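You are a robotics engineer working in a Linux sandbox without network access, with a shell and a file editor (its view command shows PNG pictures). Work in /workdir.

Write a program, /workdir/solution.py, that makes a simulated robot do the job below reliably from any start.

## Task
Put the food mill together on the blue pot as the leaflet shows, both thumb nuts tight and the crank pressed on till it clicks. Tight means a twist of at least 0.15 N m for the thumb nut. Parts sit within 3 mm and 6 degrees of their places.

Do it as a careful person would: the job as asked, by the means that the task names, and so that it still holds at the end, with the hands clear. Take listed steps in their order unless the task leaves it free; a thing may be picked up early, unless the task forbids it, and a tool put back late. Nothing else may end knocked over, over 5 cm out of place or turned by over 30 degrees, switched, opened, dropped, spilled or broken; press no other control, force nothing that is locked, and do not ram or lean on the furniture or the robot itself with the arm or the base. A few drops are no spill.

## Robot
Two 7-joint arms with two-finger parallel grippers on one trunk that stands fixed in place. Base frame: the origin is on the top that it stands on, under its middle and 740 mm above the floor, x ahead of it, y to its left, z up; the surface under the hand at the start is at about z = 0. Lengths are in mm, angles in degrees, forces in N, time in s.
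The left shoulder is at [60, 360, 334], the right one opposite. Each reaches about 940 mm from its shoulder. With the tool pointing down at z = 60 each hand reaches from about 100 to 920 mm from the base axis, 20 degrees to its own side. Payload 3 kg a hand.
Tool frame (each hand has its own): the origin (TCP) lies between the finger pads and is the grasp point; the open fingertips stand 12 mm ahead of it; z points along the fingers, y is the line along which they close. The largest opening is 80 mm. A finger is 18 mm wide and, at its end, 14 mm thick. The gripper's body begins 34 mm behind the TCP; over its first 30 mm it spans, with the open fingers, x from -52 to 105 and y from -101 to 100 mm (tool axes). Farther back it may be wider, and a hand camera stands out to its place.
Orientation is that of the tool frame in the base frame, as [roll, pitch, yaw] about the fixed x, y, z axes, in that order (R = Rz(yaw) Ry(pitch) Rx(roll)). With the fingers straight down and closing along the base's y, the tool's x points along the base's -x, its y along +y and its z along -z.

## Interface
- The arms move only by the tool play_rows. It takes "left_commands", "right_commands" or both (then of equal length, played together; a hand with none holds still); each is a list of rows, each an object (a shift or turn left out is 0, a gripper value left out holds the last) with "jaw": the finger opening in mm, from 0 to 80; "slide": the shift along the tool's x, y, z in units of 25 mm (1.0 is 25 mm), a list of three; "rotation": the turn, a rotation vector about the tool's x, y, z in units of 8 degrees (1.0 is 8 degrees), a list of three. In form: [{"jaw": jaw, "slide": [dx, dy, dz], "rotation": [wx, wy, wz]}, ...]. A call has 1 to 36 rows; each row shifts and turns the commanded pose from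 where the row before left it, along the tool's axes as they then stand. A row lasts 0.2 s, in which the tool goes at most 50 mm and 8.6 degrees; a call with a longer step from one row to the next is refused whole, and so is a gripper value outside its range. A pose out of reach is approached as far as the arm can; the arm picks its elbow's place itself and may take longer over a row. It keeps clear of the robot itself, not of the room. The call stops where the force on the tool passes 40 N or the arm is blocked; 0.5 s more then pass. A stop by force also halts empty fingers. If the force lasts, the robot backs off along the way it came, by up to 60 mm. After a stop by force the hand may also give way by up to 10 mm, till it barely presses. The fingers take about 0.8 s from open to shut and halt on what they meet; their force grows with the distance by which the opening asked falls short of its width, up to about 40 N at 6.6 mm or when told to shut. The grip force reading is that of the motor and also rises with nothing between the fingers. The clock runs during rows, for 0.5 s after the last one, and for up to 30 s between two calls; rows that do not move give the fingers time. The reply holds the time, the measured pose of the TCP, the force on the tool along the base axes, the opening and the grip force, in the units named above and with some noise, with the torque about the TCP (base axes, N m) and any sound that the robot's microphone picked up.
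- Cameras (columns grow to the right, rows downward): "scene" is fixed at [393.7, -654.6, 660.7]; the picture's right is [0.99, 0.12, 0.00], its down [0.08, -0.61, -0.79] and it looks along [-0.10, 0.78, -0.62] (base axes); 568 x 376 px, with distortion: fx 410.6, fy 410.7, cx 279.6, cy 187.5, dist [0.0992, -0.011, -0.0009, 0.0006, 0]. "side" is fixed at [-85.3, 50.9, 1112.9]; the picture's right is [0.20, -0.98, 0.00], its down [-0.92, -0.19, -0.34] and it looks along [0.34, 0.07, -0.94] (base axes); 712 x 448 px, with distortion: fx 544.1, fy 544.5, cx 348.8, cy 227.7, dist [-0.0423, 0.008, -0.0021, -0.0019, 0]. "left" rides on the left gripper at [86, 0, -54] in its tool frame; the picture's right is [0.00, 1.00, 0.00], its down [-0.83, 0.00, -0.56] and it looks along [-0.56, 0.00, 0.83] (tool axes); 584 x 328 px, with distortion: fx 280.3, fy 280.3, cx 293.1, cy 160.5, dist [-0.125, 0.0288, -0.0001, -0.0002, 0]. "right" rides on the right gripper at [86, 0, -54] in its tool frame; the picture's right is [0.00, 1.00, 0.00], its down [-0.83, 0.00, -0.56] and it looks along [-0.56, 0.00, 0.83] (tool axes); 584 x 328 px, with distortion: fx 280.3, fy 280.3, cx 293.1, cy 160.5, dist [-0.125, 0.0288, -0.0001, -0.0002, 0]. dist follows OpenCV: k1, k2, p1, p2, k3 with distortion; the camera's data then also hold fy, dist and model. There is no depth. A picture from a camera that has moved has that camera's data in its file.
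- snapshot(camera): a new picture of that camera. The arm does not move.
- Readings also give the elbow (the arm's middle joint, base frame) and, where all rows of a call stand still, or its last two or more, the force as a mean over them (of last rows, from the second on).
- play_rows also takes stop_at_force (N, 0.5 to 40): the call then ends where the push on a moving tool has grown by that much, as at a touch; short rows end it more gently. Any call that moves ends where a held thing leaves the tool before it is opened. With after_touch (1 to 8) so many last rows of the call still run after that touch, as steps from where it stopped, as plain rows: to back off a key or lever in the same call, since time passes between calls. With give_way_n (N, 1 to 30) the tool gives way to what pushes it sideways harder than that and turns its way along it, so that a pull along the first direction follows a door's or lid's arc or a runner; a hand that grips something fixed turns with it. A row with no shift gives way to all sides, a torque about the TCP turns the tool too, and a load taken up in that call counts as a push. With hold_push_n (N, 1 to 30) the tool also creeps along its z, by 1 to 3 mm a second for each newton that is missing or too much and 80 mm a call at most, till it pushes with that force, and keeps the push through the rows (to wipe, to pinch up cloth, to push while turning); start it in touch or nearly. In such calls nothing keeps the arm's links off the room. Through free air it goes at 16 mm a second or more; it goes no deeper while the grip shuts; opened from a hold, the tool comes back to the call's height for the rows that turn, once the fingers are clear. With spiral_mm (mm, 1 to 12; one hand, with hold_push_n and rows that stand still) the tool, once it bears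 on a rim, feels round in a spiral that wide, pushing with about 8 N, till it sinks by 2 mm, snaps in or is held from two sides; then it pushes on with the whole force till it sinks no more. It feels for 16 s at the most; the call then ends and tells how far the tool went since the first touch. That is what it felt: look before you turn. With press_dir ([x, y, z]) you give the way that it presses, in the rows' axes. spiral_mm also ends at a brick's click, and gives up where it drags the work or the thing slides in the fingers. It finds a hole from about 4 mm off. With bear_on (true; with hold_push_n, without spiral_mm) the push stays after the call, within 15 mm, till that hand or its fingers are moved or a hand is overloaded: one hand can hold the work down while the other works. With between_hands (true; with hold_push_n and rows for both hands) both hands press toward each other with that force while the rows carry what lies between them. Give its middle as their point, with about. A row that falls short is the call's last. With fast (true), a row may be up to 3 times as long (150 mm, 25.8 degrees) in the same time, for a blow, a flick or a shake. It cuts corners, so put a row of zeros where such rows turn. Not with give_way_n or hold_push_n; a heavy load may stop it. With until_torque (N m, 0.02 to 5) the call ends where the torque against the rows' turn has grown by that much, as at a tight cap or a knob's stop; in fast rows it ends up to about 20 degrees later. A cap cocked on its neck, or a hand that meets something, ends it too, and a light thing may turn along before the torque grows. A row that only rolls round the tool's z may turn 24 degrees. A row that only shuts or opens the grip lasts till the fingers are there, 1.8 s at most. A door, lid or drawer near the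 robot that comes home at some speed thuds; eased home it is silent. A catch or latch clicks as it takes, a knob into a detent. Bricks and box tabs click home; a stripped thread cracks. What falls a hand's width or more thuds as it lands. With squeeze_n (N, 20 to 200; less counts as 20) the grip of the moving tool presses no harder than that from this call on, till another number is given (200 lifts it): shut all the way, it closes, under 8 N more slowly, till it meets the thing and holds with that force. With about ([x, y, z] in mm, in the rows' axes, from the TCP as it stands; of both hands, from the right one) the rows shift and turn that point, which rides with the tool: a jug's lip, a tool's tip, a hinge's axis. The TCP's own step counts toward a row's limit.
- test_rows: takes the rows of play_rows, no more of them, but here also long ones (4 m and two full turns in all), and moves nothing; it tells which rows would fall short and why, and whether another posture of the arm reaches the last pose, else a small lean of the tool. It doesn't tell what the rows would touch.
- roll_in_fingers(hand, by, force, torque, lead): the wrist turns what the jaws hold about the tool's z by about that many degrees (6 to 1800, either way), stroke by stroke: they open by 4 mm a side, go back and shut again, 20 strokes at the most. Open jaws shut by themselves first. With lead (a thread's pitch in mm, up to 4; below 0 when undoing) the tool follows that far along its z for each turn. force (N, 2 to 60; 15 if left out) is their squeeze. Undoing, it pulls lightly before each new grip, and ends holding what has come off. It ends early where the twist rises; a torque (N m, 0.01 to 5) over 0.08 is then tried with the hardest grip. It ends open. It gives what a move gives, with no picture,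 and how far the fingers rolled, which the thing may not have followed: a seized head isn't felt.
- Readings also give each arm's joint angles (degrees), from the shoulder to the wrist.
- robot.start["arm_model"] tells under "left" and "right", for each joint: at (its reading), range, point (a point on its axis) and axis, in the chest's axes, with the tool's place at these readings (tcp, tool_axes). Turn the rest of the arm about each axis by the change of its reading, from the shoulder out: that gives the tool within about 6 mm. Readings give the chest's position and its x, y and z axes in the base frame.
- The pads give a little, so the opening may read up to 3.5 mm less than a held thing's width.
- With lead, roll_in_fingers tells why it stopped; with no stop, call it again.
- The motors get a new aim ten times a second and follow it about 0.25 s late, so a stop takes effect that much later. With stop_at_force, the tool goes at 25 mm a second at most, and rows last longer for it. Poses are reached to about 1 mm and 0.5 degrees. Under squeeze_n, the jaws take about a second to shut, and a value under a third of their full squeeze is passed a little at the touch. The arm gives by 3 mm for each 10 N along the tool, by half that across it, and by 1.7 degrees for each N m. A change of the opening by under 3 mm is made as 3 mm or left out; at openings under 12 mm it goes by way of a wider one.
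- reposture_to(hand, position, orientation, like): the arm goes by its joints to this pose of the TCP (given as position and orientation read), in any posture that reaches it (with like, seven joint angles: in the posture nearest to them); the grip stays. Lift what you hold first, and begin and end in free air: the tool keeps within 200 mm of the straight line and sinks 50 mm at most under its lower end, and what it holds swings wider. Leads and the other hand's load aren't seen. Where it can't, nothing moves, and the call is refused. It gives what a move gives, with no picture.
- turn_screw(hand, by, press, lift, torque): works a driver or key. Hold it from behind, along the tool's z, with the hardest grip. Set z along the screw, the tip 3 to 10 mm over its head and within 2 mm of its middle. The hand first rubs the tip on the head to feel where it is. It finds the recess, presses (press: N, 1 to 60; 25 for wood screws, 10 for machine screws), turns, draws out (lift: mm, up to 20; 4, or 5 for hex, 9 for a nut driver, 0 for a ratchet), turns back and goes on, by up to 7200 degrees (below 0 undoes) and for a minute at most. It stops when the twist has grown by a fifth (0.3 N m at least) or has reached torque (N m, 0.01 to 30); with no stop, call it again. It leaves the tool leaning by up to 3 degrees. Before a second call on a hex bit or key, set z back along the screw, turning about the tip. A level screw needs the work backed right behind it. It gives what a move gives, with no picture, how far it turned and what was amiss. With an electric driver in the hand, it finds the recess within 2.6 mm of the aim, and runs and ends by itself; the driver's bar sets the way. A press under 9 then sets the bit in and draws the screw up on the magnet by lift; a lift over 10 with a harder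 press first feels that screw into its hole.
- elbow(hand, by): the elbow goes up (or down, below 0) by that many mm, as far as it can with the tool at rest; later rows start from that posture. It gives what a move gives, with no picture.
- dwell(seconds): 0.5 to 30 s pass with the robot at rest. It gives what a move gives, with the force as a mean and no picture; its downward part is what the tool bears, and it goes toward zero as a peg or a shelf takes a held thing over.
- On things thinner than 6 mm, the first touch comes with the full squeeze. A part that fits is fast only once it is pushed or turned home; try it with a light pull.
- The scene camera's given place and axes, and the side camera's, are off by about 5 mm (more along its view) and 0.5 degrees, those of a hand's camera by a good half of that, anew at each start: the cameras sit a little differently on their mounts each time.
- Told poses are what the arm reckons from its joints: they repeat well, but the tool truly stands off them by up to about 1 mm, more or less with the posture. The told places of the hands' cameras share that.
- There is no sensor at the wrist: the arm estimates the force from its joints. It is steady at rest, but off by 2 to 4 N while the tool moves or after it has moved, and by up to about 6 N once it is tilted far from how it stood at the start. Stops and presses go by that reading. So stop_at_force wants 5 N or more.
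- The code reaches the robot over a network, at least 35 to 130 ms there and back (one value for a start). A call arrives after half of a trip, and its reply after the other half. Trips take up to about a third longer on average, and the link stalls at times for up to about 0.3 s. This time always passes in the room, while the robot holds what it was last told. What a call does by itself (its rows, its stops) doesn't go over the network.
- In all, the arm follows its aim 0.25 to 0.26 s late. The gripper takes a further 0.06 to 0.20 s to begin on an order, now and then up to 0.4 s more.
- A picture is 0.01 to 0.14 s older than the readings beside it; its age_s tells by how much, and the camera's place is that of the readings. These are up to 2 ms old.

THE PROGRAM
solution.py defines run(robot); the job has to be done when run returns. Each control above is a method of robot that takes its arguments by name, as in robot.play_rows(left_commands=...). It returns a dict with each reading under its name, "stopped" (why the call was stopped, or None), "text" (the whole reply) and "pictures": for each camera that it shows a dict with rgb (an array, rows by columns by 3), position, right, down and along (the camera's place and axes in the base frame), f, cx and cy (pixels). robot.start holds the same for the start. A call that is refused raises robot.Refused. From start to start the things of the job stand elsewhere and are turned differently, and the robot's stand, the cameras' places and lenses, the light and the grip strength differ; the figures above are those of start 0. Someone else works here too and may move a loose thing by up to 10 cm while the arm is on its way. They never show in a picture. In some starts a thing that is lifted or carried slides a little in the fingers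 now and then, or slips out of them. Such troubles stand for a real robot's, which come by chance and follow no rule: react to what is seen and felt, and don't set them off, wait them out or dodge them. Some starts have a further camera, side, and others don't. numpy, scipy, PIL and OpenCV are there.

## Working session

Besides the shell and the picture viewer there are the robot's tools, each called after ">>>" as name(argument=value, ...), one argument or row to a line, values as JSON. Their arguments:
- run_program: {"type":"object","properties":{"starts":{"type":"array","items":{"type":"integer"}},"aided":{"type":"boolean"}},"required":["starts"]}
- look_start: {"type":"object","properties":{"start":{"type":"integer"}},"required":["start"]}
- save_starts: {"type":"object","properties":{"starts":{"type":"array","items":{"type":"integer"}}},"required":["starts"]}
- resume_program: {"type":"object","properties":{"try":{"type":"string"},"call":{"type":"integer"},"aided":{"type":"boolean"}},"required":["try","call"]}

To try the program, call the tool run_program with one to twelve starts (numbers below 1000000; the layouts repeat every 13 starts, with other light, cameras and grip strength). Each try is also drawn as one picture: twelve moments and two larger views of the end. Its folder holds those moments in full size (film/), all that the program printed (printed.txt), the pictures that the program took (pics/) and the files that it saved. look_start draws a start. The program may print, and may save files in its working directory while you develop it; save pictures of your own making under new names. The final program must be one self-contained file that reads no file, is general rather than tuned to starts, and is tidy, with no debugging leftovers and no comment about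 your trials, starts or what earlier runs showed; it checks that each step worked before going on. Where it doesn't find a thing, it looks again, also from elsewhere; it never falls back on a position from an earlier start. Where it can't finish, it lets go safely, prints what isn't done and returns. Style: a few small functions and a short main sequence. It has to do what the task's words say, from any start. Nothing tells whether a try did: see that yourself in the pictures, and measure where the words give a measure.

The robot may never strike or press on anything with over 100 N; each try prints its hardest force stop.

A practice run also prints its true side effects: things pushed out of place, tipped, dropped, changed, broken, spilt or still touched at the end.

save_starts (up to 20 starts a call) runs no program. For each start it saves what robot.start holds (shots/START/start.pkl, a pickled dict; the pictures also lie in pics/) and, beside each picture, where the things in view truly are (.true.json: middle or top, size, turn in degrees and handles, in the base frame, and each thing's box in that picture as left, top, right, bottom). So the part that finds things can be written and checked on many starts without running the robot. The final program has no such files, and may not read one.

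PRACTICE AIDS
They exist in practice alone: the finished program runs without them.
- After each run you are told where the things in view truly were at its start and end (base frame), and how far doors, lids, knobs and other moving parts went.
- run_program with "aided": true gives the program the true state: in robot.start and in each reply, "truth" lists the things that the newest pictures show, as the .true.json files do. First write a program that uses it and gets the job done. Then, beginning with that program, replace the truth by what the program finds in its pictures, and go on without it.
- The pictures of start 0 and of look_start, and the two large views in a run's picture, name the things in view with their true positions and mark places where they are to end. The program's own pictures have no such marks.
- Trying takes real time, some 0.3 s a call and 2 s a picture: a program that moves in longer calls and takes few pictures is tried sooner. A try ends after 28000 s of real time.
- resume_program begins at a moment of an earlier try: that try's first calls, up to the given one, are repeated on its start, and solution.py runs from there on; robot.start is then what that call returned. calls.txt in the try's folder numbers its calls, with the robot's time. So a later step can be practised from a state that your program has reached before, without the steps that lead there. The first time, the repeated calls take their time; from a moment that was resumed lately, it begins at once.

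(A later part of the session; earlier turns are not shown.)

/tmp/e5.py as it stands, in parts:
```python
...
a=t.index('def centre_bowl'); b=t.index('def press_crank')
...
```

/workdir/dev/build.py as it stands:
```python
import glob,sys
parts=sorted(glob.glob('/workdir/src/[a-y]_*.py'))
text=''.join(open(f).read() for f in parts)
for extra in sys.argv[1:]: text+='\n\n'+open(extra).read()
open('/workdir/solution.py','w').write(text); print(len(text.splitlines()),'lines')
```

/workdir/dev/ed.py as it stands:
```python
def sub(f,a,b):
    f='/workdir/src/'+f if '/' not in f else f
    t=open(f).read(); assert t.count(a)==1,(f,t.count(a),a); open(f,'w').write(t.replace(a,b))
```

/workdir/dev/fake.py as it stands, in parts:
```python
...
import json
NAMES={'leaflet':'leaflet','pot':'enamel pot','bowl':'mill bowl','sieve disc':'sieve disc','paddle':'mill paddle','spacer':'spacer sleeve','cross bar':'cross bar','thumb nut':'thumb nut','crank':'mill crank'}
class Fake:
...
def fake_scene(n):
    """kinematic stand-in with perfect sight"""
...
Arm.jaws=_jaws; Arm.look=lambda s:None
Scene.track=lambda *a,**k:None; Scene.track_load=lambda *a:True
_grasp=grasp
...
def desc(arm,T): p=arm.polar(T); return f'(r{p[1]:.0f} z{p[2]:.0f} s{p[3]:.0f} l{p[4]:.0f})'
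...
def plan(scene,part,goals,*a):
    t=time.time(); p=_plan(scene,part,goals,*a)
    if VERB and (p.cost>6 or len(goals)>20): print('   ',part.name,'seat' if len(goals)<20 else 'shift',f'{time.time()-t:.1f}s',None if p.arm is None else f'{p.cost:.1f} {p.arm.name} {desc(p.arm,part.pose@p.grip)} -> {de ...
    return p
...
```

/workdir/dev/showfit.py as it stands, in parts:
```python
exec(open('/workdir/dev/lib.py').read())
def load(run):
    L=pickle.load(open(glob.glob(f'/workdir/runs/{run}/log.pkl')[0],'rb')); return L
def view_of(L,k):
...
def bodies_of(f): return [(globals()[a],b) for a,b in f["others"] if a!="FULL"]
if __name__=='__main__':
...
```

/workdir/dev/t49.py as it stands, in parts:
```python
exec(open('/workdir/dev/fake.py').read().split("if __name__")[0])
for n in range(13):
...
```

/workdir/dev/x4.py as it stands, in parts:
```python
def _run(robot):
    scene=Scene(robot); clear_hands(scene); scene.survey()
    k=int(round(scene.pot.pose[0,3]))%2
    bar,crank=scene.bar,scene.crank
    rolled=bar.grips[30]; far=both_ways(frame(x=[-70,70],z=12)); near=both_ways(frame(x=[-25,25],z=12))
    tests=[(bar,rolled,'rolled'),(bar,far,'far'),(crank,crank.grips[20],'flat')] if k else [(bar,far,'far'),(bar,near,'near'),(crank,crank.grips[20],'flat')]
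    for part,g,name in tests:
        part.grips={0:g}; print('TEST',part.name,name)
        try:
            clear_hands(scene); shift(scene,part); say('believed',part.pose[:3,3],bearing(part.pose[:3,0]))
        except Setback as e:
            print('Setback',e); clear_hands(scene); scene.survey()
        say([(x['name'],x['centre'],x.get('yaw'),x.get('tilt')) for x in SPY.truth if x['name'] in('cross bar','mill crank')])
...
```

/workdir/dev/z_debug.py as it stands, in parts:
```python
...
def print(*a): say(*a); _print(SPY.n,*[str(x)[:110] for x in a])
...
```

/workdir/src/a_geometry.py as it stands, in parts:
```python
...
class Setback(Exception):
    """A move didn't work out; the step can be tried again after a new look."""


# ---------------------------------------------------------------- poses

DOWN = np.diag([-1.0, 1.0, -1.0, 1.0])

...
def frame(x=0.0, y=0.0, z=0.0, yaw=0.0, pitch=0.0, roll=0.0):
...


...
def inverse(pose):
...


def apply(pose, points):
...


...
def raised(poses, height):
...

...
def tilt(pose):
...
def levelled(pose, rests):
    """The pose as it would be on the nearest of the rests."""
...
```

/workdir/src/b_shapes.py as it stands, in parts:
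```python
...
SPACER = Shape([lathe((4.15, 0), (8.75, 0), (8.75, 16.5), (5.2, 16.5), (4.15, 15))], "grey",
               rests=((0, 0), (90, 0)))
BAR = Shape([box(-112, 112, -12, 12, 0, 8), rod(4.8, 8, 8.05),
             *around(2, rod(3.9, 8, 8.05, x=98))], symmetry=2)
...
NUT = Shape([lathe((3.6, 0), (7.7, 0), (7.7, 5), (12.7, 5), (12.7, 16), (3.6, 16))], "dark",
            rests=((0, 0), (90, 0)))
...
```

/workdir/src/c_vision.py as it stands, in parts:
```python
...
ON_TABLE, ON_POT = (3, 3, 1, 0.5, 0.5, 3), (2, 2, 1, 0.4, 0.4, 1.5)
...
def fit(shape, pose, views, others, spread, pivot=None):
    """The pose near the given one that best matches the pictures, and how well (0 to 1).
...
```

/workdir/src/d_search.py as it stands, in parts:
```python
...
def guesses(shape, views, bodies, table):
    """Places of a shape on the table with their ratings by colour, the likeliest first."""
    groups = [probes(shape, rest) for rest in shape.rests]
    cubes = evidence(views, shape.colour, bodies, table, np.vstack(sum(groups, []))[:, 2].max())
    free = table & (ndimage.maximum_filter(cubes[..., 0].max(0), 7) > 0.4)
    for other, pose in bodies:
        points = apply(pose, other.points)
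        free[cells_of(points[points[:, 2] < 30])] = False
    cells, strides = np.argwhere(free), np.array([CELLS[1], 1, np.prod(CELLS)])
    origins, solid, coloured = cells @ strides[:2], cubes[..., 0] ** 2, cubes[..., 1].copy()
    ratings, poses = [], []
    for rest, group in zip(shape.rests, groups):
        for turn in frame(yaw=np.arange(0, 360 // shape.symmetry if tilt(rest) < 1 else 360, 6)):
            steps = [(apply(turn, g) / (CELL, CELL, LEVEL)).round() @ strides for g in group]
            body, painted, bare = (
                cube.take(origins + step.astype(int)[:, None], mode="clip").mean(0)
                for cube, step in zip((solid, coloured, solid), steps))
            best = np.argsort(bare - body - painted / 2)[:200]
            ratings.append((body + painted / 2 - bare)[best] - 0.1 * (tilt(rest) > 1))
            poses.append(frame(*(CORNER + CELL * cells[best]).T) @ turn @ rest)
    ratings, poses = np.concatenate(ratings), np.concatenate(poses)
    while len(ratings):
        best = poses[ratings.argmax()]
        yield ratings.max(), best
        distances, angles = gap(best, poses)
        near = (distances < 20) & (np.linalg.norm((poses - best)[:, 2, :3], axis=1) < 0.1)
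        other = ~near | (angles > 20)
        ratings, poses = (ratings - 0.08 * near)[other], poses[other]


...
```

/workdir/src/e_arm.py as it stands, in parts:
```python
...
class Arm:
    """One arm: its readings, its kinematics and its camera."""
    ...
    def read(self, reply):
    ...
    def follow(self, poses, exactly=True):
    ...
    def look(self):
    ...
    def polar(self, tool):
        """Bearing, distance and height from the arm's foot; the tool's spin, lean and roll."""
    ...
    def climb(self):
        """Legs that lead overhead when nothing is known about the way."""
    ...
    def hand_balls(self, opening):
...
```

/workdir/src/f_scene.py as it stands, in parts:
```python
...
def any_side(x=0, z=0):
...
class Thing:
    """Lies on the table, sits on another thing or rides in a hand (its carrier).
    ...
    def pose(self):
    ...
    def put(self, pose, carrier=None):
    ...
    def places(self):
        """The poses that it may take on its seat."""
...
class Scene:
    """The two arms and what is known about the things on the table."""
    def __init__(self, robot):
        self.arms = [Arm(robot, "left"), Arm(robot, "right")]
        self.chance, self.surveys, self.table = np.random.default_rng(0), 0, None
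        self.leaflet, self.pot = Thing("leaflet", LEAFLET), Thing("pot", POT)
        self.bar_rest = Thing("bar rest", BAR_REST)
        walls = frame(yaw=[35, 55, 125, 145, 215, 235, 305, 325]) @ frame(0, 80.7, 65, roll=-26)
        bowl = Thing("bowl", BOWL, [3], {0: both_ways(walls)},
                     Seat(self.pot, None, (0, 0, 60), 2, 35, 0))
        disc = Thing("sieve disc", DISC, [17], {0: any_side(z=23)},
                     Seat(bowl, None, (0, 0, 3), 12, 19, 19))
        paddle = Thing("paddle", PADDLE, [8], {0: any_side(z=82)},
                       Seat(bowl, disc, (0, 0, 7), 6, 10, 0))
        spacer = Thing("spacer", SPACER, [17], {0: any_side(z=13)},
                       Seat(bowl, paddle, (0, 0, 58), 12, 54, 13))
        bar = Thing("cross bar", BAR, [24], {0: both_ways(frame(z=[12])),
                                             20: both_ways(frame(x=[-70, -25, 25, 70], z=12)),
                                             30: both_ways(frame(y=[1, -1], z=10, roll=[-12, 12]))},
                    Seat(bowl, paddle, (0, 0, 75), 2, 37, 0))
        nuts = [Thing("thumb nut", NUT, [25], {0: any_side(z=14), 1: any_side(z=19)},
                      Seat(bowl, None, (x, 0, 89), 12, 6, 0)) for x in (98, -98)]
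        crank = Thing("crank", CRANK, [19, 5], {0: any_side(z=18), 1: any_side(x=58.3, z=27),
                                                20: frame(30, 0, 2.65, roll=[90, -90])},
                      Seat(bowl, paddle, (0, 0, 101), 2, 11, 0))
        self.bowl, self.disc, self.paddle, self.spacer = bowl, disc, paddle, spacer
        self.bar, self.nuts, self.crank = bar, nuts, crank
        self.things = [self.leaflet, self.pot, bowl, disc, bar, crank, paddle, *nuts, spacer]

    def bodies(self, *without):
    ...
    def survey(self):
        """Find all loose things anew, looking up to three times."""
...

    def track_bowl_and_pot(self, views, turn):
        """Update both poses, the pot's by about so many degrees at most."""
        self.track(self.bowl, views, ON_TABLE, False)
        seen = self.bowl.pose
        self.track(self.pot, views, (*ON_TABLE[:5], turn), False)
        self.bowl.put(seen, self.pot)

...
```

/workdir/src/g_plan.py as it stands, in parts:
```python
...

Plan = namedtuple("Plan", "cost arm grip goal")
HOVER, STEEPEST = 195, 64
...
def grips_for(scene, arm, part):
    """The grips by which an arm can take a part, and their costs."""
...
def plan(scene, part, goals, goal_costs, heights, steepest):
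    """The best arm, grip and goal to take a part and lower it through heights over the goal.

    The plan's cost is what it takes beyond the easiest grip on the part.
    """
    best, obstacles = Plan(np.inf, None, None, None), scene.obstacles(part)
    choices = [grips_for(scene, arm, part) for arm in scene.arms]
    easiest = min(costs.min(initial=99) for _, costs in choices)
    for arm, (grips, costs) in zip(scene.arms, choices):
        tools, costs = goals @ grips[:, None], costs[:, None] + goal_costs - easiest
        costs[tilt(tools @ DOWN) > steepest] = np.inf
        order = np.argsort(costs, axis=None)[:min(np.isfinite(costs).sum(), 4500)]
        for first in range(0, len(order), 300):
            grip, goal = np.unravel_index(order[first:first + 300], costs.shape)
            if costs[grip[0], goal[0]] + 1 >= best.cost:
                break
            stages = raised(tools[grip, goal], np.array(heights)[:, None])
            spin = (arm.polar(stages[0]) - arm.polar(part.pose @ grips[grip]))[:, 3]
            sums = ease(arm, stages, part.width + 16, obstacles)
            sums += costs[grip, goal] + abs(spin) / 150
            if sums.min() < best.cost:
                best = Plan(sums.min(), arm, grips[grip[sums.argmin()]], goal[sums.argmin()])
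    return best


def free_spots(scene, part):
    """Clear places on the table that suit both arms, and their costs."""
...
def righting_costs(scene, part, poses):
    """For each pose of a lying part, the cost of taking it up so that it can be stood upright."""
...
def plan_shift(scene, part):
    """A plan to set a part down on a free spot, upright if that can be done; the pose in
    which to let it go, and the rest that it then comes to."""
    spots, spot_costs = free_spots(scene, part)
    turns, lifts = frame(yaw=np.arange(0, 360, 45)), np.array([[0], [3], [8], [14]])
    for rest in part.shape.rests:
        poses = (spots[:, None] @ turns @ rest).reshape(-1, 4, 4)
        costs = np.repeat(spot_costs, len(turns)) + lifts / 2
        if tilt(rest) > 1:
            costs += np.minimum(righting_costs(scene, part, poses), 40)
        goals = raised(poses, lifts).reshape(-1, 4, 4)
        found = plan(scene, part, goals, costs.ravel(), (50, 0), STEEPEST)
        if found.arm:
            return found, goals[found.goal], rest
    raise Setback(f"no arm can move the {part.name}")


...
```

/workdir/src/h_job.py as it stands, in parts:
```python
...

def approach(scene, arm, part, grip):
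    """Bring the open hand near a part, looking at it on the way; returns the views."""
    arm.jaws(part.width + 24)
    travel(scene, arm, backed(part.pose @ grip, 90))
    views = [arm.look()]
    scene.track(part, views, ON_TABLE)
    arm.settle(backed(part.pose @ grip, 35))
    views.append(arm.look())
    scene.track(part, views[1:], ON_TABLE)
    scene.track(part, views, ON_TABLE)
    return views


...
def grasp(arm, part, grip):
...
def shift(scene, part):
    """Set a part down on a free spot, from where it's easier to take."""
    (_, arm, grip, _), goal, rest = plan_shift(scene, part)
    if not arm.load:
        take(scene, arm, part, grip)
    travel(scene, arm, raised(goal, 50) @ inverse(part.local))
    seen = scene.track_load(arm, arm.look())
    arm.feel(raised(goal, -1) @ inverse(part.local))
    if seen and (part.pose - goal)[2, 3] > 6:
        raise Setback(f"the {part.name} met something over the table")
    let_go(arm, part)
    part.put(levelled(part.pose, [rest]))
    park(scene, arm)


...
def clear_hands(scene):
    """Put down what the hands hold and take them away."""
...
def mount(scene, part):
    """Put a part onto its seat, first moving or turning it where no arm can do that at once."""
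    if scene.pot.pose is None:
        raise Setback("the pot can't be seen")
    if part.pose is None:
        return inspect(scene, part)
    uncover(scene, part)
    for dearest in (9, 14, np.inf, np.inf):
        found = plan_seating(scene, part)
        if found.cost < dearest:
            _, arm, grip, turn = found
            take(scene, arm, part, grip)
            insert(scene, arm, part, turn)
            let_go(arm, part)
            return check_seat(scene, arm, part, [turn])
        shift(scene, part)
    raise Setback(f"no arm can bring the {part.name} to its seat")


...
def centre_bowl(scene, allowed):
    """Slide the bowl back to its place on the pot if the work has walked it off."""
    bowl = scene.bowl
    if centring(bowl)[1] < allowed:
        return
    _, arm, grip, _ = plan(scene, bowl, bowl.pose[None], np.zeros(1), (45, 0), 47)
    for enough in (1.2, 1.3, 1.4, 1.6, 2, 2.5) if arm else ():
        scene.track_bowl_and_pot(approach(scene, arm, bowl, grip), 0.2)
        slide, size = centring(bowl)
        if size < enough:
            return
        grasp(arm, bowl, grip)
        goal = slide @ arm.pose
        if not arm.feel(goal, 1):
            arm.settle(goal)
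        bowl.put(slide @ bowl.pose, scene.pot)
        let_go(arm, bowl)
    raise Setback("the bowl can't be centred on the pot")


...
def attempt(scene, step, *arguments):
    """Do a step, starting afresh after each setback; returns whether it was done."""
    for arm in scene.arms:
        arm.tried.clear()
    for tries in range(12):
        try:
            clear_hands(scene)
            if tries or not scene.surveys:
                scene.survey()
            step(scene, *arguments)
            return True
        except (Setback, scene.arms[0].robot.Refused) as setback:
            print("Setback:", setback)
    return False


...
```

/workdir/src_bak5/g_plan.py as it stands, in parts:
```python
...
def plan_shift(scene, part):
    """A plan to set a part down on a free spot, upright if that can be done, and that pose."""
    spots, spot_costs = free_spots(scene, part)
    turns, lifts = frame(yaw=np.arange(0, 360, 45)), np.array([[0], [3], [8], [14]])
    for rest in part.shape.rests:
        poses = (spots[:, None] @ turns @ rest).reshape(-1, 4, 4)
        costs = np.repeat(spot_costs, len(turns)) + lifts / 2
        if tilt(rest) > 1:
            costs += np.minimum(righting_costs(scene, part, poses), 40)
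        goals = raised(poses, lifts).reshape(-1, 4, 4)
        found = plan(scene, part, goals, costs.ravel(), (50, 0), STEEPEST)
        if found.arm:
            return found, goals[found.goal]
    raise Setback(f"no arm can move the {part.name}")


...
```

View /workdir/v/m.png

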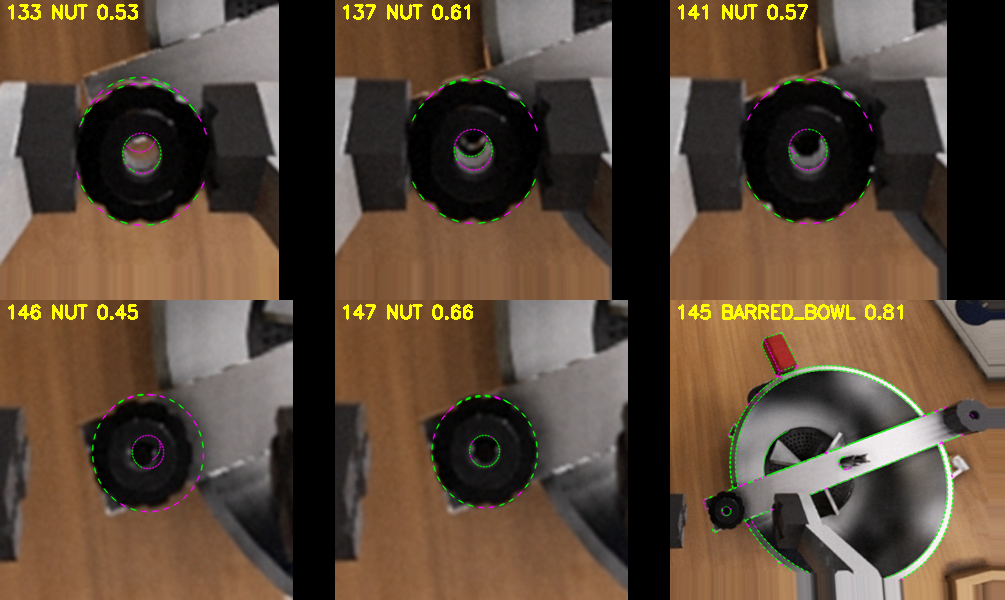

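```bash
cd /workdir && export OMP_NUM_THREADS=1 OPENBLAS_NUM_THREADS=1; grep -h "slipped" runs/04[0246]_*/log.txt | sed 's/.*Setback: //' | sort | uniq -c; cat > dev/t53.py <<'E'
exec(open('/workdir/dev/showfit.py').read().split("if __name__")[0])
FLIP=frame(z=16,pitch=180)
for run in sorted(glob.glob('/workdir/runs/'+sys.argv[1])):
    run=run.split('/')[-1]; L=load(run)
    for n,f in enumerate(L['fits']):
        if f['shape']=='NUT' and f['pivot'] is None and len(f['views'])==2 and f['pose'][2,3]<30:
            vs=[view_of(L,k) for k in f['views']]; P=levelled(f['pose'],NUT.rests)
            tr=min((x for x in L['pics'][f['views'][-1]]['truth'] if x['name']=='thumb nut'),key=lambda x:np.hypot(*(x['centre'][:2]-P[:2,3])))
            out=[]
            for sp in (ON_TABLE,(3,3,0.5,.5,.5,3)):
                r=[fit(NUT,Q,vs,bodies_of(f),sp) for Q in (P,P@FLIP)]
                out.append(f'{r[0][1]:.2f} {r[1][1]:.2f} diff {r[1][1]-r[0][1]:+.2f} z {r[0][0][2,3]:+.1f} {r[1][0][2,3]-16:+.1f}')
            print(run,n,'true tilt',tr['tilt'],'lean',round(tilt(vs[0].pose@DOWN)),*out,sep=' | ')
E
python dev/t53.py "046_*" > v/a.txt & python dev/t53.py "044_*" > v/b.txt; wait; cat v/a.txt v/b.txt
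```

```text
      2 the bowl slipped out of the fingers
     17 the crank slipped out of the fingers
      2 the cross bar slipped out of the fingers
      4 the paddle slipped out of the fingers
      2 the sieve disc slipped out of the fingers
      1 the thumb nut slipped out of the fingers
046_start64 | 113 | true tilt | 0 | lean | 34 | 0.65 0.42 diff -0.24 z -0.3 +3.1 | 0.65 0.38 diff -0.28 z -0.2 +1.2
046_start64 | 133 | true tilt | 0 | lean | 42 | 0.74 0.51 diff -0.23 z -0.8 +1.5 | 0.73 0.50 diff -0.23 z -0.6 +0.8
046_start65 | 112 | true tilt | 0 | lean | 4 | 0.71 0.44 diff -0.27 z +0.6 +3.8 | 0.71 0.41 diff -0.30 z +0.3 +0.7
046_start65 | 140 | true tilt | 0 | lean | 19 | 0.67 0.38 diff -0.29 z -0.2 +3.4 | 0.67 0.35 diff -0.31 z -0.1 +0.8
046_start66 | 103 | true tilt | 0 | lean | 34 | 0.67 0.43 diff -0.24 z -1.6 +2.3 | 0.66 0.42 diff -0.24 z -1.1 +1.4
046_start66 | 123 | true tilt | 0 | lean | 34 | 0.72 0.47 diff -0.25 z -0.1 +3.5 | 0.72 0.44 diff -0.28 z -0.1 +1.7
046_start67 | 4 | true tilt | 0 | lean | 12 | 0.66 0.39 diff -0.27 z +0.6 +2.4 | 0.66 0.38 diff -0.28 z +0.3 +0.4
046_start67 | 109 | true tilt | 0 | lean | 34 | 0.71 0.44 diff -0.27 z -0.5 +3.4 | 0.71 0.40 diff -0.31 z -0.3 +1.6
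046_start67 | 129 | true tilt | 0 | lean | 34 | 0.70 0.45 diff -0.25 z +0.1 +3.6 | 0.70 0.41 diff -0.29 z +0.1 +1.4
046_start68 | 103 | true tilt | 0 | lean | 35 | 0.71 0.43 diff -0.27 z +0.2 +3.6 | 0.71 0.40 diff -0.31 z +0.1 +1.6
046_start68 | 151 | true tilt | 0 | lean | 34 | 0.62 0.38 diff -0.25 z +0.2 +3.6 | 0.62 0.35 diff -0.28 z +0.1 +1.3
046_start69 | 103 | true tilt | 0 | lean | 34 | 0.69 0.43 diff -0.26 z -0.3 +3.2 | 0.69 0.39 diff -0.30 z -0.2 +1.4
046_start69 | 127 | true tilt | 0 | lean | 11 | 0.72 0.44 diff -0.28 z +0.7 +3.2 | 0.71 0.41 diff -0.30 z +0.3 +1.0
046_start69 | 132 | true tilt | 180 | lean | 11 | 0.67 0.71 diff +0.05 z -2.7 +0.7 | 0.64 0.71 diff +0.07 z -1.1 +0.4
046_start70 | 103 | true tilt | 0 | lean | 35 | 0.74 0.47 diff -0.27 z -0.1 +3.6 | 0.74 0.44 diff -0.30 z -0.1 +1.6
046_start70 | 127 | true tilt | 0 | lean | 34 | 0.71 0.45 diff -0.26 z +0.0 +3.9 | 0.71 0.40 diff -0.31 z +0.0 +1.5
046_start71 | 106 | true tilt | 0 | lean | 34 | 0.69 0.44 diff -0.25 z +0.2 +3.7 | 0.69 0.40 diff -0.29 z +0.1 +1.4
046_start71 | 126 | true tilt | 0 | lean | 34 | 0.72 0.44 diff -0.28 z -0.2 +3.7 | 0.72 0.40 diff -0.33 z -0.1 +1.4
046_start72 | 103 | true tilt | 0 | lean | 11 | 0.71 0.44 diff -0.26 z +1.1 +4.3 | 0.70 0.42 diff -0.29 z +0.6 +1.0
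046_start72 | 123 | true tilt | 0 | lean | 3 | 0.70 0.43 diff -0.27 z +0.4 +3.6 | 0.70 0.40 diff -0.29 z +0.2 +0.9
046_start73 | 4 | true tilt | 0 | lean | 12 | 0.64 0.37 diff -0.27 z -0.6 +2.1 | 0.64 0.36 diff -0.28 z -0.2 +0.8
046_start73 | 115 | true tilt | 0 | lean | 35 | 0.66 0.44 diff -0.23 z -0.6 +3.0 | 0.66 0.41 diff -0.26 z -0.4 +1.4
046_start73 | 135 | true tilt | 0 | lean | 35 | 0.74 0.47 diff -0.27 z +0.4 +3.6 | 0.74 0.41 diff -0.33 z +0.2 +1.3
046_start74 | 4 | true tilt | 0 | lean | 4 | 0.66 0.41 diff -0.25 z +0.8 +3.1 | 0.66 0.39 diff -0.27 z +0.4 +0.6
046_start74 | 114 | true tilt | 0 | lean | 34 | 0.69 0.42 diff -0.27 z +0.6 +3.4 | 0.69 0.39 diff -0.30 z +0.4 +1.3
046_start74 | 138 | true tilt | 0 | lean | 19 | 0.69 0.40 diff -0.28 z -0.5 +3.2 | 0.69 0.38 diff -0.31 z -0.3 +1.1
046_start75 | 113 | true tilt | 0 | lean | 49 | 0.67 0.45 diff -0.23 z -1.0 +1.1 | 0.67 0.44 diff -0.22 z -0.8 +0.4
046_start75 | 133 | true tilt | 0 | lean | 34 | 0.66 0.40 diff -0.26 z -0.0 +3.5 | 0.66 0.37 diff -0.29 z +0.0 +1.4
046_start75 | 139 | true tilt | 0 | lean | 34 | 0.75 0.48 diff -0.28 z -0.2 +4.0 | 0.75 0.43 diff -0.32 z -0.1 +1.4
044_start52 | 114 | true tilt | 0 | lean | 34 | 0.73 0.47 diff -0.26 z -0.0 +3.5 | 0.73 0.44 diff -0.30 z -0.0 +1.6
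044_start52 | 134 | true tilt | 0 | lean | 19 | 0.61 0.35 diff -0.26 z -0.2 +3.4 | 0.61 0.33 diff -0.28 z -0.1 +0.8
044_start53 | 103 | true tilt | 0 | lean | 35 | 0.68 0.42 diff -0.25 z -0.3 +3.1 | 0.67 0.38 diff -0.29 z -0.2 +1.4
044_start53 | 123 | true tilt | 0 | lean | 34 | 0.69 0.45 diff -0.25 z -0.8 +3.0 | 0.69 0.42 diff -0.27 z -0.5 +1.4
044_start54 | 4 | true tilt | 0 | lean | 12 | 0.59 0.36 diff -0.23 z -0.6 +2.3 | 0.59 0.35 diff -0.23 z -0.2 +0.9
044_start54 | 109 | true tilt | 0 | lean | 34 | 0.65 0.42 diff -0.24 z -0.9 +2.7 | 0.65 0.39 diff -0.26 z -0.6 +1.3
044_start54 | 133 | true tilt | 0 | lean | 34 | 0.64 0.41 diff -0.23 z -0.2 +3.2 | 0.64 0.38 diff -0.26 z -0.1 +1.2
044_start55 | 103 | true tilt | 0 | lean | 34 | 0.71 0.45 diff -0.27 z -0.3 +3.3 | 0.71 0.41 diff -0.30 z -0.2 +1.3
044_start55 | 123 | true tilt | 0 | lean | 34 | 0.69 0.43 diff -0.26 z +0.2 +3.6 | 0.69 0.39 diff -0.30 z +0.1 +1.4
044_start56 | 103 | true tilt | 0 | lean | 4 | 0.73 0.43 diff -0.30 z +1.2 +4.0 | 0.72 0.40 diff -0.32 z +0.7 +0.7
044_start56 | 123 | true tilt | 0 | lean | 34 | 0.65 0.41 diff -0.24 z -0.5 +3.1 | 0.65 0.38 diff -0.27 z -0.3 +1.4
044_start57 | 103 | true tilt | 0 | lean | 34 | 0.70 0.44 diff -0.26 z +0.1 +3.6 | 0.70 0.40 diff -0.29 z +0.1 +1.4
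044_start57 | 123 | true tilt | 0 | lean | 35 | 0.68 0.44 diff -0.24 z -0.1 +3.4 | 0.68 0.41 diff -0.27 z -0.1 +1.5
044_start58 | 117 | true tilt | 0 | lean | 34 | 0.67 0.41 diff -0.26 z -0.2 +3.6 | 0.67 0.37 diff -0.30 z -0.1 +1.4
044_start58 | 149 | true tilt | 0 | lean | 34 | 0.70 0.45 diff -0.25 z -0.8 +2.9 | 0.70 0.42 diff -0.28 z -0.5 +1.6
044_start59 | 108 | true tilt | 0 | lean | 11 | 0.75 0.48 diff -0.27 z +0.1 +2.6 | 0.75 0.46 diff -0.28 z +0.1 +0.8
044_start59 | 128 | true tilt | 0 | lean | 34 | 0.72 0.45 diff -0.27 z -0.0 +3.5 | 0.72 0.41 diff -0.31 z -0.0 +1.5
044_start60 | 10 | true tilt | 0 | lean | 12 | 0.61 0.35 diff -0.27 z -0.5 +1.5 | 0.61 0.34 diff -0.27 z -0.2 +0.6
044_start60 | 115 | true tilt | 0 | lean | 34 | 0.73 0.46 diff -0.27 z -0.7 +3.0 | 0.72 0.43 diff -0.29 z -0.5 +1.5
044_start60 | 135 | true tilt | 0 | lean | 34 | 0.72 0.46 diff -0.26 z +0.2 +3.7 | 0.73 0.41 diff -0.32 z +0.2 +1.4
044_start61 | 4 | true tilt | 0 | lean | 4 | 0.59 0.36 diff -0.23 z -0.0 +2.6 | 0.59 0.36 diff -0.23 z -0.0 +0.6
044_start61 | 109 | true tilt | 0 | lean | 19 | 0.68 0.39 diff -0.29 z +0.1 +3.8 | 0.69 0.36 diff -0.33 z +0.1 +0.8
044_start61 | 129 | true tilt | 0 | lean | 34 | 0.70 0.43 diff -0.27 z -0.0 +3.9 | 0.70 0.39 diff -0.31 z -0.0 +1.7
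044_start62 | 109 | true tilt | 0 | lean | 49 | 0.61 0.42 diff -0.20 z -1.3 +0.4 | 0.61 0.41 diff -0.19 z -0.8 +0.2
044_start62 | 129 | true tilt | 0 | lean | 34 | 0.64 0.39 diff -0.25 z -0.6 +3.2 | 0.64 0.36 diff -0.28 z -0.4 +1.6
044_start62 | 135 | true tilt | 0 | lean | 34 | 0.76 0.49 diff -0.27 z -0.5 +3.4 | 0.76 0.45 diff -0.30 z -0.3 +1.7
044_start63 | 103 | true tilt | 0 | lean | 11 | 0.66 0.42 diff -0.24 z +0.9 +3.0 | 0.66 0.40 diff -0.25 z +0.4 +0.5
044_start63 | 127 | true tilt | 0 | lean | 34 | 0.62 0.39 diff -0.23 z -1.1 +2.6 | 0.62 0.37 diff -0.25 z -0.7 +1.3
```

```bash
cd /workdir && export OMP_NUM_THREADS=1 OPENBLAS_NUM_THREADS=1 && python - <<'E'
exec(open('dev/ed.py').read())
sub('a_geometry.py','''the step can be tried again after a new look."""
''','''the step can be tried again after a new look."""


class Rethink(Setback):
    """A close look has changed what is known; the step can be planned anew at once."""
''')
sub('b_shapes.py','''"dark",
            rests=((0, 0), (90, 0)))''','''"dark",
            rests=((0, 0), (90, 0), (180, 0)))''')
sub('d_search.py','''        for turn in frame(yaw=np.arange(0, 360 // shape.symmetry if tilt(rest) < 1 else 360, 6)):
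''','''        span = 360 // shape.symmetry if abs(rest[2, 2]) > 0.999 else 360
        for turn in frame(yaw=np.arange(0, span, 6)):
''')
sub('f_scene.py','''        nuts = [Thing("thumb nut", NUT, [25], {0: any_side(z=14), 1: any_side(z=19)},
''','''        nuts = [Thing("thumb nut", NUT, [25], {0: any_side(z=14), 1: any_side(z=19), 2: any_side()},
''')
sub('f_scene.py','''    def track_bowl_and_pot(''','''    def check_way_up(self, nut, views):
        """Tell from near by at which end a nut has its collar, which shows only faintly."""
        poses = [levelled(nut.pose @ flip, NUT.rests) for flip in (frame(), NUT.rests[-1])]
        scores = [fit(NUT, pose, views, self.bodies(nut), ON_TABLE)[1] + 0.1 * (tilt(pose) > 179)
                  for pose in poses]
        if scores[1] > scores[0]:
            nut.put(poses[1])
            raise Rethink("the thumb nut lies the other way round")

    def track_bowl_and_pot(''')
sub('h_job.py','''    approach(scene, arm, part, grip)
    grasp(arm, part, grip)
    error =''','''    views = approach(scene, arm, part, grip)
    if part in scene.nuts:
        scene.check_way_up(part, views)
    grasp(arm, part, grip)
    error =''')
sub('h_job.py','''    for tries in range(12):
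        try:
            clear_hands(scene)
            if tries or not scene.surveys:
                scene.survey()''','''    unsure = not scene.surveys
    for _ in range(12):
        try:
            clear_hands(scene)
            if unsure:
                scene.survey()''')
sub('h_job.py','''            print("Setback:", setback)
''','''            print("Setback:", setback)
            unsure = not isinstance(setback, Rethink)
''')
sub('/workdir/dev/fake.py',"Scene.track=lambda *a,**k:None;","Scene.check_way_up=Scene.track=lambda *a,**k:None;")
E
awk 'length>100{print FILENAME": "FNR}' src/*.py
cat > dev/t54.py <<'E'
exec(open('/workdir/dev/fake.py').read().split("if __name__")[0])
for n in map(int,sys.argv[1:]):
    sc=fake_scene(n); print('layout',n)
    for arm in sc.arms:
        for leg in arm.climb(): arm.follow(leg)
    clear_hands(sc); sc.bowl.put(sc.bowl.places()[0],sc.pot)
    for t in (sc.disc,sc.paddle,sc.spacer,sc.bar): t.put(t.places()[0],sc.bowl)
    for nut in sc.nuts:
        nut.put(nut.pose@NUT.rests[-1])
        try: mount(sc,nut)
        except Setback as e: print('SETBACK',e)
        clear_hands(sc); [a.tried.clear() for a in sc.arms]
E
timeout 500 python -u dev/t54.py 4 > v/a.txt 2>&1 & timeout 500 python -u dev/t54.py 5 > v/b.txt 2>&1; wait; cat v/a.txt v/b.txt
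```

```text
layout 4
    thumb nut seat 1.8s None
    thumb nut shift 2.0s None
    thumb nut shift 12.8s 27.1 right (r443 z17 s-51 l53) -> (r476 z28 s-3 l-35)
    (overhead carry) thumb nut
    thumb nut seat 2.9s None
    thumb nut shift 9.7s 24.1 left (r608 z17 s-88 l-30) -> (r610 z25 s-86 l60)
    thumb nut seat 1.5s None
    thumb nut shift 1.6s None
    thumb nut shift 9.0s 28.8 right (r546 z17 s193 l-30) -> (r476 z28 s147 l60)
    (overhead carry) thumb nut
    thumb nut seat 4.7s 15.4 right (r493 z17 s-32 l45) -> (r655 z168 s66 l-45)
    thumb nut shift 12.7s 17.5 left (r624 z17 s-133 l-30) -> (r606 z25 s-131 l60)
layout 5
    thumb nut seat 1.7s None
    thumb nut shift 1.8s None
    thumb nut shift 5.6s None
    thumb nut shift 2.2s 45.3 left (r503 z16 s-77 l0) -> (r487 z16 s-86 l0)
    thumb nut seat 1.9s None
    thumb nut shift 2.1s None
    thumb nut shift 5.8s None
    thumb nut shift 2.2s 45.1 left (r487 z16 s-6 l0) -> (r487 z16 s-6 l0)
    thumb nut seat 1.9s None
    thumb nut shift 2.0s None
    thumb nut shift 5.7s None
    thumb nut shift 2.1s 45.1 left (r487 z16 s-156 l0) -> (r487 z16 s-156 l0)
    thumb nut seat 1.8s None
    thumb nut shift 2.1s None
    thumb nut shift 5.7s None
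    thumb nut shift 2.3s 45.1 left (r487 z16 s74 l0) -> (r487 z16 s74 l0)
SETBACK no arm can bring the thumb nut to its seat
    thumb nut seat 2.3s None
    thumb nut shift 2.3s None
    thumb nut shift 6.5s 28.7 right (r726 z17 s103 l52) -> (r776 z28 s41 l-35)
    (overhead carry) thumb nut
    thumb nut seat 0.9s 11.1 left (r691 z17 s112 l52) -> (r517 z169 s-56 l-38)
```

```bash
cd /workdir && export OMP_NUM_THREADS=1 OPENBLAS_NUM_THREADS=1 && cat > dev/t55.py <<'E'
exec(open('/workdir/dev/fake.py').read().split("if __name__")[0])
sc=fake_scene(5); nut=sc.nuts[0]; nut.put(frame(540,380)@NUT.rests[-1]); sc.crank.put(None); sc.paddle.put(None)
spots,spot_costs=free_spots(sc,nut); turns,lifts=frame(yaw=np.arange(0,360,45)),np.array([[0],[3],[8],[14]])
rest=NUT.rests[1]; poses=(spots[:,None]@turns@rest).reshape(-1,4,4)
rc=righting_costs(sc,nut,poses); print('righting',np.sort(rc)[[0,10,50,100]])
goals=raised(poses,lifts).reshape(-1,4,4); gc=(np.repeat(spot_costs,8)+lifts/2+np.minimum(rc,40)).ravel()
for arm in sc.arms:
    grips,c=grips_for(sc,arm,nut); tools=goals@grips[:,None]; costs=c[:,None]+gc; costs[tilt(tools@DOWN)>STEEPEST]=np.inf
    order=np.argsort(costs,axis=None)[:np.isfinite(costs).sum()]; g,k=np.unravel_index(order,costs.shape); T=tools[g,k]
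    B=arm.hand_balls(41); low=(T[:,2,:3]@B[:,:3].T+T[:,2,3:]-B[:,3]); ok=low.min(1)>2
    print(arm.name,len(grips),np.isfinite(c).sum(),len(order),ok.sum(),np.flatnonzero(ok)[:5],len(B))
    import collections
    print(collections.Counter((round(arm.polar(nut.pose@grips[a])[4]),round(tilt(t@DOWN)),round(t[2,3]),lifts[b//160,0]) for a,b,t in zip(g[ok],k[ok],T[ok])).most_common(14))
    print(collections.Counter(tuple(B[i].round()) for i in low[~ok].argmin(1)).most_common(5))
E
python dev/t55.py
```

```text
righting [4.   4.   4.72  inf]
left 612 352 26240 1280 [6797 6802 6803 6810 6811] 247
[((52, 42, 28, np.int64(14)), 320), ((52, 39, 28, np.int64(14)), 320), ((-30, 61, 27, np.int64(14)), 320), ((52, 38, 28, np.int64(14)), 160), ((-30, 60, 28, np.int64(14)), 160)]
[((np.float64(100.0), np.float64(-4.0), np.float64(-58.0), np.float64(10.0)), 7840), ((np.float64(100.0), np.float64(4.0), np.float64(-58.0), np.float64(10.0)), 5440), ((np.float64(13.0), np.float64(96.0), np.float64(-41.0), np.float64(7.0)), 4480), ((np.float64(13.0), np.float64(-96.0), np.float64(-41.0), np.float64(7.0)), 4480), ((np.float64(-43.0), np.float64(-7.0), np.float64(-54.0), np.float64(10.0)), 960)]
right 612 4 0 0 [] 247
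[]
[]
```

```bash
cd /workdir && export OMP_NUM_THREADS=1 OPENBLAS_NUM_THREADS=1 && cp -r src src_bak6 && python - <<'E'
exec(open('dev/ed.py').read())
sub('g_plan.py','Plan = namedtuple("Plan", "cost arm grip goal")','Plan = namedtuple("Plan", "cost arm grip goal lift")')
sub('g_plan.py','''    The plan's cost is what it takes beyond the easiest grip on the part.
    """
    best, obstacles = Plan(np.inf, None, None, None), scene.obstacles(part)
''','''    The plan's cost is what it takes beyond the easiest grip on the part. Its lift is the
    height over the goal at which to let go, so that the hand keeps off the table.
    """
    best, obstacles = Plan(np.inf, None, None, None, None), scene.obstacles(part)
''')
sub('g_plan.py','''        tools, costs = goals @ grips[:, None], costs[:, None] + goal_costs - easiest
        costs[tilt(tools @ DOWN) > steepest] = np.inf
''','''        hand, ends = arm.hand_balls(part.width + 16), goals[0] @ grips
        lifts = (3 + hand[:, 3] - apply(ends, hand[:, :3])[..., 2]).max(1, initial=0)
        costs[(tilt(ends @ DOWN) > steepest) | (lifts > 15)] = np.inf
        tools = raised(goals @ grips[:, None], lifts[:, None])
        costs = (costs + lifts / 2 - easiest)[:, None] + goal_costs
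''')
sub('g_plan.py','''            if sums.min() < best.cost:
                best = Plan(sums.min(), arm, grips[grip[sums.argmin()]], goal[sums.argmin()])
''','''            grip, goal = grip[sums.argmin()], goal[sums.argmin()]
            if sums.min() < best.cost:
                best = Plan(sums.min(), arm, grips[grip], goal, lifts[grip])
''')
sub('g_plan.py','''    """A plan to set a part down on a free spot, upright if that can be done; the pose in
    which to let it go, and the rest that it then comes to."""
    spots, spot_costs = free_spots(scene, part)
    turns, lifts = frame(yaw=np.arange(0, 360, 45)), np.array([[0], [3], [8], [14]])
    for rest in part.shape.rests:
        poses = (spots[:, None] @ turns @ rest).reshape(-1, 4, 4)
        costs = np.repeat(spot_costs, len(turns)) + lifts / 2
        if tilt(rest) > 1:
            costs += np.minimum(righting_costs(scene, part, poses), 40)
        goals = raised(poses, lifts).reshape(-1, 4, 4)
        found = plan(scene, part, goals, costs.ravel(), (50, 0), STEEPEST)
        if found.arm:
            return found, goals[found.goal], rest
''','''    """A plan to set a part down on a free spot, upright if that can be done, and that pose."""
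    spots, spot_costs = free_spots(scene, part)
    turns = frame(yaw=np.arange(0, 360, 45))
    for rest in part.shape.rests:
        goals = (spots[:, None] @ turns @ rest).reshape(-1, 4, 4)
        costs = np.repeat(spot_costs, len(turns))
        if tilt(rest) > 1:
            costs += np.minimum(righting_costs(scene, part, goals), 40)
        found = plan(scene, part, goals, costs, (50, 0), STEEPEST)
        if found.arm:
            return found, goals[found.goal]
''')
sub('h_job.py','''    (_, arm, grip, _), goal, rest = plan_shift(scene, part)
''','''    (_, arm, grip, _, lift), goal = plan_shift(scene, part)
''')
sub('h_job.py','''raised(goal, 50) @ inverse(part.local))''','''raised(goal, lift + 50) @ inverse(part.local))''')
sub('h_job.py','''raised(goal, -1) @ inverse(part.local))
    if seen and (part.pose - goal)[2, 3] > 6:''','''raised(goal, lift - 1) @ inverse(part.local))
    if seen and (part.pose - goal)[2, 3] > lift + 6:''')
sub('h_job.py',"levelled(part.pose, [rest]))","levelled(part.pose, [goal]))")
sub('h_job.py',"_, arm, grip, turn = found","_, arm, grip, turn, _ = found")
sub('h_job.py',"_, arm, grip, _ = plan(scene, bowl","_, arm, grip, _, _ = plan(scene, bowl")
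for f in ('/workdir/dev/fake.py','/workdir/dev/z_debug.py'):
    sub(f,"{desc(p.arm,goals[p.goal]@p.grip)}'","{desc(p.arm,goals[p.goal]@p.grip)} +{p.lift:.1f}'")
E
grep -n "def levelled" -A4 src/a_geometry.py
```

```text
96:def levelled(pose, rests):
97-    """The pose as it would be on the nearest of the rests."""
98-    rest = min(rests, key=lambda rest: np.linalg.norm((rest - pose)[2] * (20, 20, 20, 1)))
99-    return frame(*pose[:2, 3], 0, bearing(pose[:3, :3] @ rest[0, :3])) @ rest
100-
```

```bash
cd /workdir && export OMP_NUM_THREADS=1 OPENBLAS_NUM_THREADS=1 && python - <<'E'
exec(open('dev/ed.py').read())
sub('h_job.py',"part.put(levelled(part.pose, [goal]))","part.put(goal)")
sub('g_plan.py','''        costs[(tilt(ends @ DOWN) > steepest) | (lifts > 15)] = np.inf
        tools = raised(goals @ grips[:, None], lifts[:, None])
        costs = (costs + lifts / 2 - easiest)[:, None] + goal_costs
''','''        tools = raised(goals @ grips[:, None], lifts[:, None])
        costs = (costs + lifts / 2 - easiest)[:, None] + goal_costs
        costs[(tilt(ends @ DOWN) > steepest) | (lifts > 15)] = np.inf
''')
E
(timeout 550 python -u dev/t54.py 4 5 > v/a.txt 2>&1) & timeout 550 python -u dev/fake.py 0 7 12 3 > v/b.txt 2>&1; wait; cat v/a.txt v/b.txt
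```

```text
layout 4
    thumb nut seat 1.8s None
    thumb nut shift 1.8s None
    thumb nut shift 2.8s 25.2 right (r443 z17 s149 l-30) -> (r476 z14 s147 l60) +9.7
    thumb nut seat 4.9s 15.8 right (r493 z17 s-32 l45) -> (r755 z168 s-8 l-45) +0.0
    thumb nut shift 5.7s 16.8 left (r624 z17 s-133 l-30) -> (r606 z22 s-131 l60) +1.5
    thumb nut seat 1.5s None
    thumb nut shift 1.5s None
    thumb nut shift 2.4s 26.8 right (r546 z17 s193 l-30) -> (r476 z14 s147 l60) +9.7
    (overhead carry) thumb nut
    thumb nut seat 4.6s 15.4 right (r493 z17 s-32 l45) -> (r655 z168 s66 l-45) +0.0
    thumb nut shift 4.9s 16.8 left (r624 z17 s-133 l-30) -> (r606 z22 s-131 l60) +1.5
layout 5
    thumb nut seat 1.6s None
    thumb nut shift 1.6s None
    thumb nut shift 1.9s 27.2 left (r503 z17 s93 l52) -> (r488 z14 s-146 l-35) +14.5
    thumb nut seat 0.9s 10.1 right (r712 z17 s128 l52) -> (r464 z169 s121 l-38) +0.0
    thumb nut seat 2.0s None
    thumb nut shift 2.1s None
    thumb nut shift 2.4s 28.7 right (r726 z17 s103 l52) -> (r776 z14 s41 l-35) +14.5
    (overhead carry) thumb nut
    thumb nut seat 0.8s 11.1 left (r691 z17 s112 l52) -> (r517 z169 s-56 l-38) +0.0
layout 0
    sieve disc seat 2.9s None
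    sieve disc shift 2.5s 11.8 left (r495 z23 s47 l15) -> (r694 z23 s54 l15) +0.0
    (overhead carry) sieve disc
    (overhead carry) thumb nut
    stroke right 120 (r620 z161 s129 l-30)
    crank seat 0.3s None
    crank shift 0.5s 10.3 left (r394 z19 s-163 l-31) -> (r569 z32 s-126 l60) +0.0
layout 7
    spacer seat 13.7s 7.2 right (r257 z17 s-9 l38) -> (r577 z135 s-48 l38) +0.0
    cross bar seat 3.2s 8.1 right (r510 z26 s57 l-15) -> (r575 z147 s22 l-15) +0.0
    stroke right 80 (r667 z161 s105 l-30)
    crank seat 0.4s None
    crank shift 0.4s None
    crank shift 0.9s 12.0 right (r331 z18 s-30 l16) -> (r484 z18 s-51 l16) +0.0
    crank seat 0.6s None
    crank shift 0.9s 15.2 left (r420 z19 s-137 l-31) -> (r412 z31 s-33 l60) +0.0
layout 12
    crank seat 0.4s None
    crank shift 0.4s None
    crank shift 1.3s 10.7 left (r486 z19 s-90 l1) -> (r554 z20 s7 l1) +0.0
    (overhead carry) crank
    crank seat 0.6s None
    crank shift 1.3s 13.6 right (r442 z19 s97 l-31) -> (r396 z31 s11 l60) +0.0
layout 3
    (overhead carry) paddle
    crank seat 0.3s None
    crank shift 0.4s 23.2 right (r728 z19 s-50 l-31) -> (r623 z32 s-112 l60) +0.0
    (overhead carry) crank
```

```bash
cd /workdir && export OMP_NUM_THREADS=1 OPENBLAS_NUM_THREADS=1 && cat > dev/x5.py <<'E'
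MAXREC=40; ORDER=[None]; _plan_shift=plan_shift
def plan_shift(scene, part):
    if ORDER[0] is None: return _plan_shift(scene,part)
    spots, spot_costs = free_spots(scene, part); turns = frame(yaw=np.arange(0, 360, 45))
    for rest in ORDER[0]:
        goals = (spots[:, None] @ turns @ rest).reshape(-1, 4, 4)
        found = plan(scene, part, goals, np.repeat(spot_costs, len(turns)), (50, 0), STEEPEST)
        if found.arm: return found, goals[found.goal]
    raise Setback('no forced plan')
def true_of(part):
    name={'thumb nut':'thumb nut','spacer':'spacer sleeve'}[part.name]
    c=[x for x in SEEN if x['name']==name]
    return min(c,key=lambda x:np.hypot(*(x['centre'][:2]-part.pose[:2,3]))) if part.pose is not None else dict(tilt=-1,centre=None)
SEEN=[]; _snap=Arm.snap
def snap(s):
    p=_snap(s)
    for x in SPY.truth:
        SEEN[:]=[y for y in SEEN if not(y['name']==x['name'] and (x['name']!='thumb nut' or np.hypot(*np.subtract(y['centre'],x['centre'])[:2])<30))]+[x]
    return p
Arm.snap=snap
def resurvey(scene,part):
    clear_hands(scene); SEEN.clear(); scene.survey(); t=true_of(part)
    print('  believed',None if part.pose is None else round(tilt(part.pose)),'true',t['tilt'],t['centre']); return t['tilt']
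def guarded(scene,f,*a):
    for _ in range(3):
        try: clear_hands(scene); return f(scene,*a)
        except Rethink as e: print('Rethink',e)
        except Setback as e: print('Setback',e); return
def turn_over(scene,part,flip):
    for _ in range(5):
        ORDER[0]=[flip,part.shape.rests[1]]; [a.tried.clear() for a in scene.arms]
        guarded(scene,shift,part); ORDER[0]=None
        if resurvey(scene,part)>170: return True
def looks(scene,part):
    for lean in (0,35,-20):
        best=None
        for arm in scene.arms:
            g,c=grips_for(scene,arm,part); c=c+abs(arm.polar(part.pose@g)[:,4]-lean)
            if best is None or c.min()<best[0]: best=c.min(),arm,g[c.argmin()]
        guarded(scene,approach,best[1],part,best[2])
def _run(robot):
    scene=Scene(robot); clear_hands(scene); scene.survey()
    nut=min(scene.nuts,key=lambda n:abs(n.pose[0,3]-450)+abs(n.pose[1,3])/2)
    print('FLIP NUT')
    if turn_over(scene,nut,NUT.rests[-1]):
        nut.put(frame(*nut.pose[:2,3])); looks(scene,nut)
    print('RIGHT NUT')
    for _ in range(6):
        [a.tried.clear() for a in scene.arms]; guarded(scene,shift,nut)
        if 0<=resurvey(scene,nut)<5: break
    print('FLIP SPACER')
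    if int(round(scene.pot.pose[0,3]))%2 and turn_over(scene,scene.spacer,frame(z=16.5,pitch=180)): looks(scene,scene.spacer)
E
python dev/build.py dev/z_debug.py dev/x5.py
```

```text
1639 lines
```

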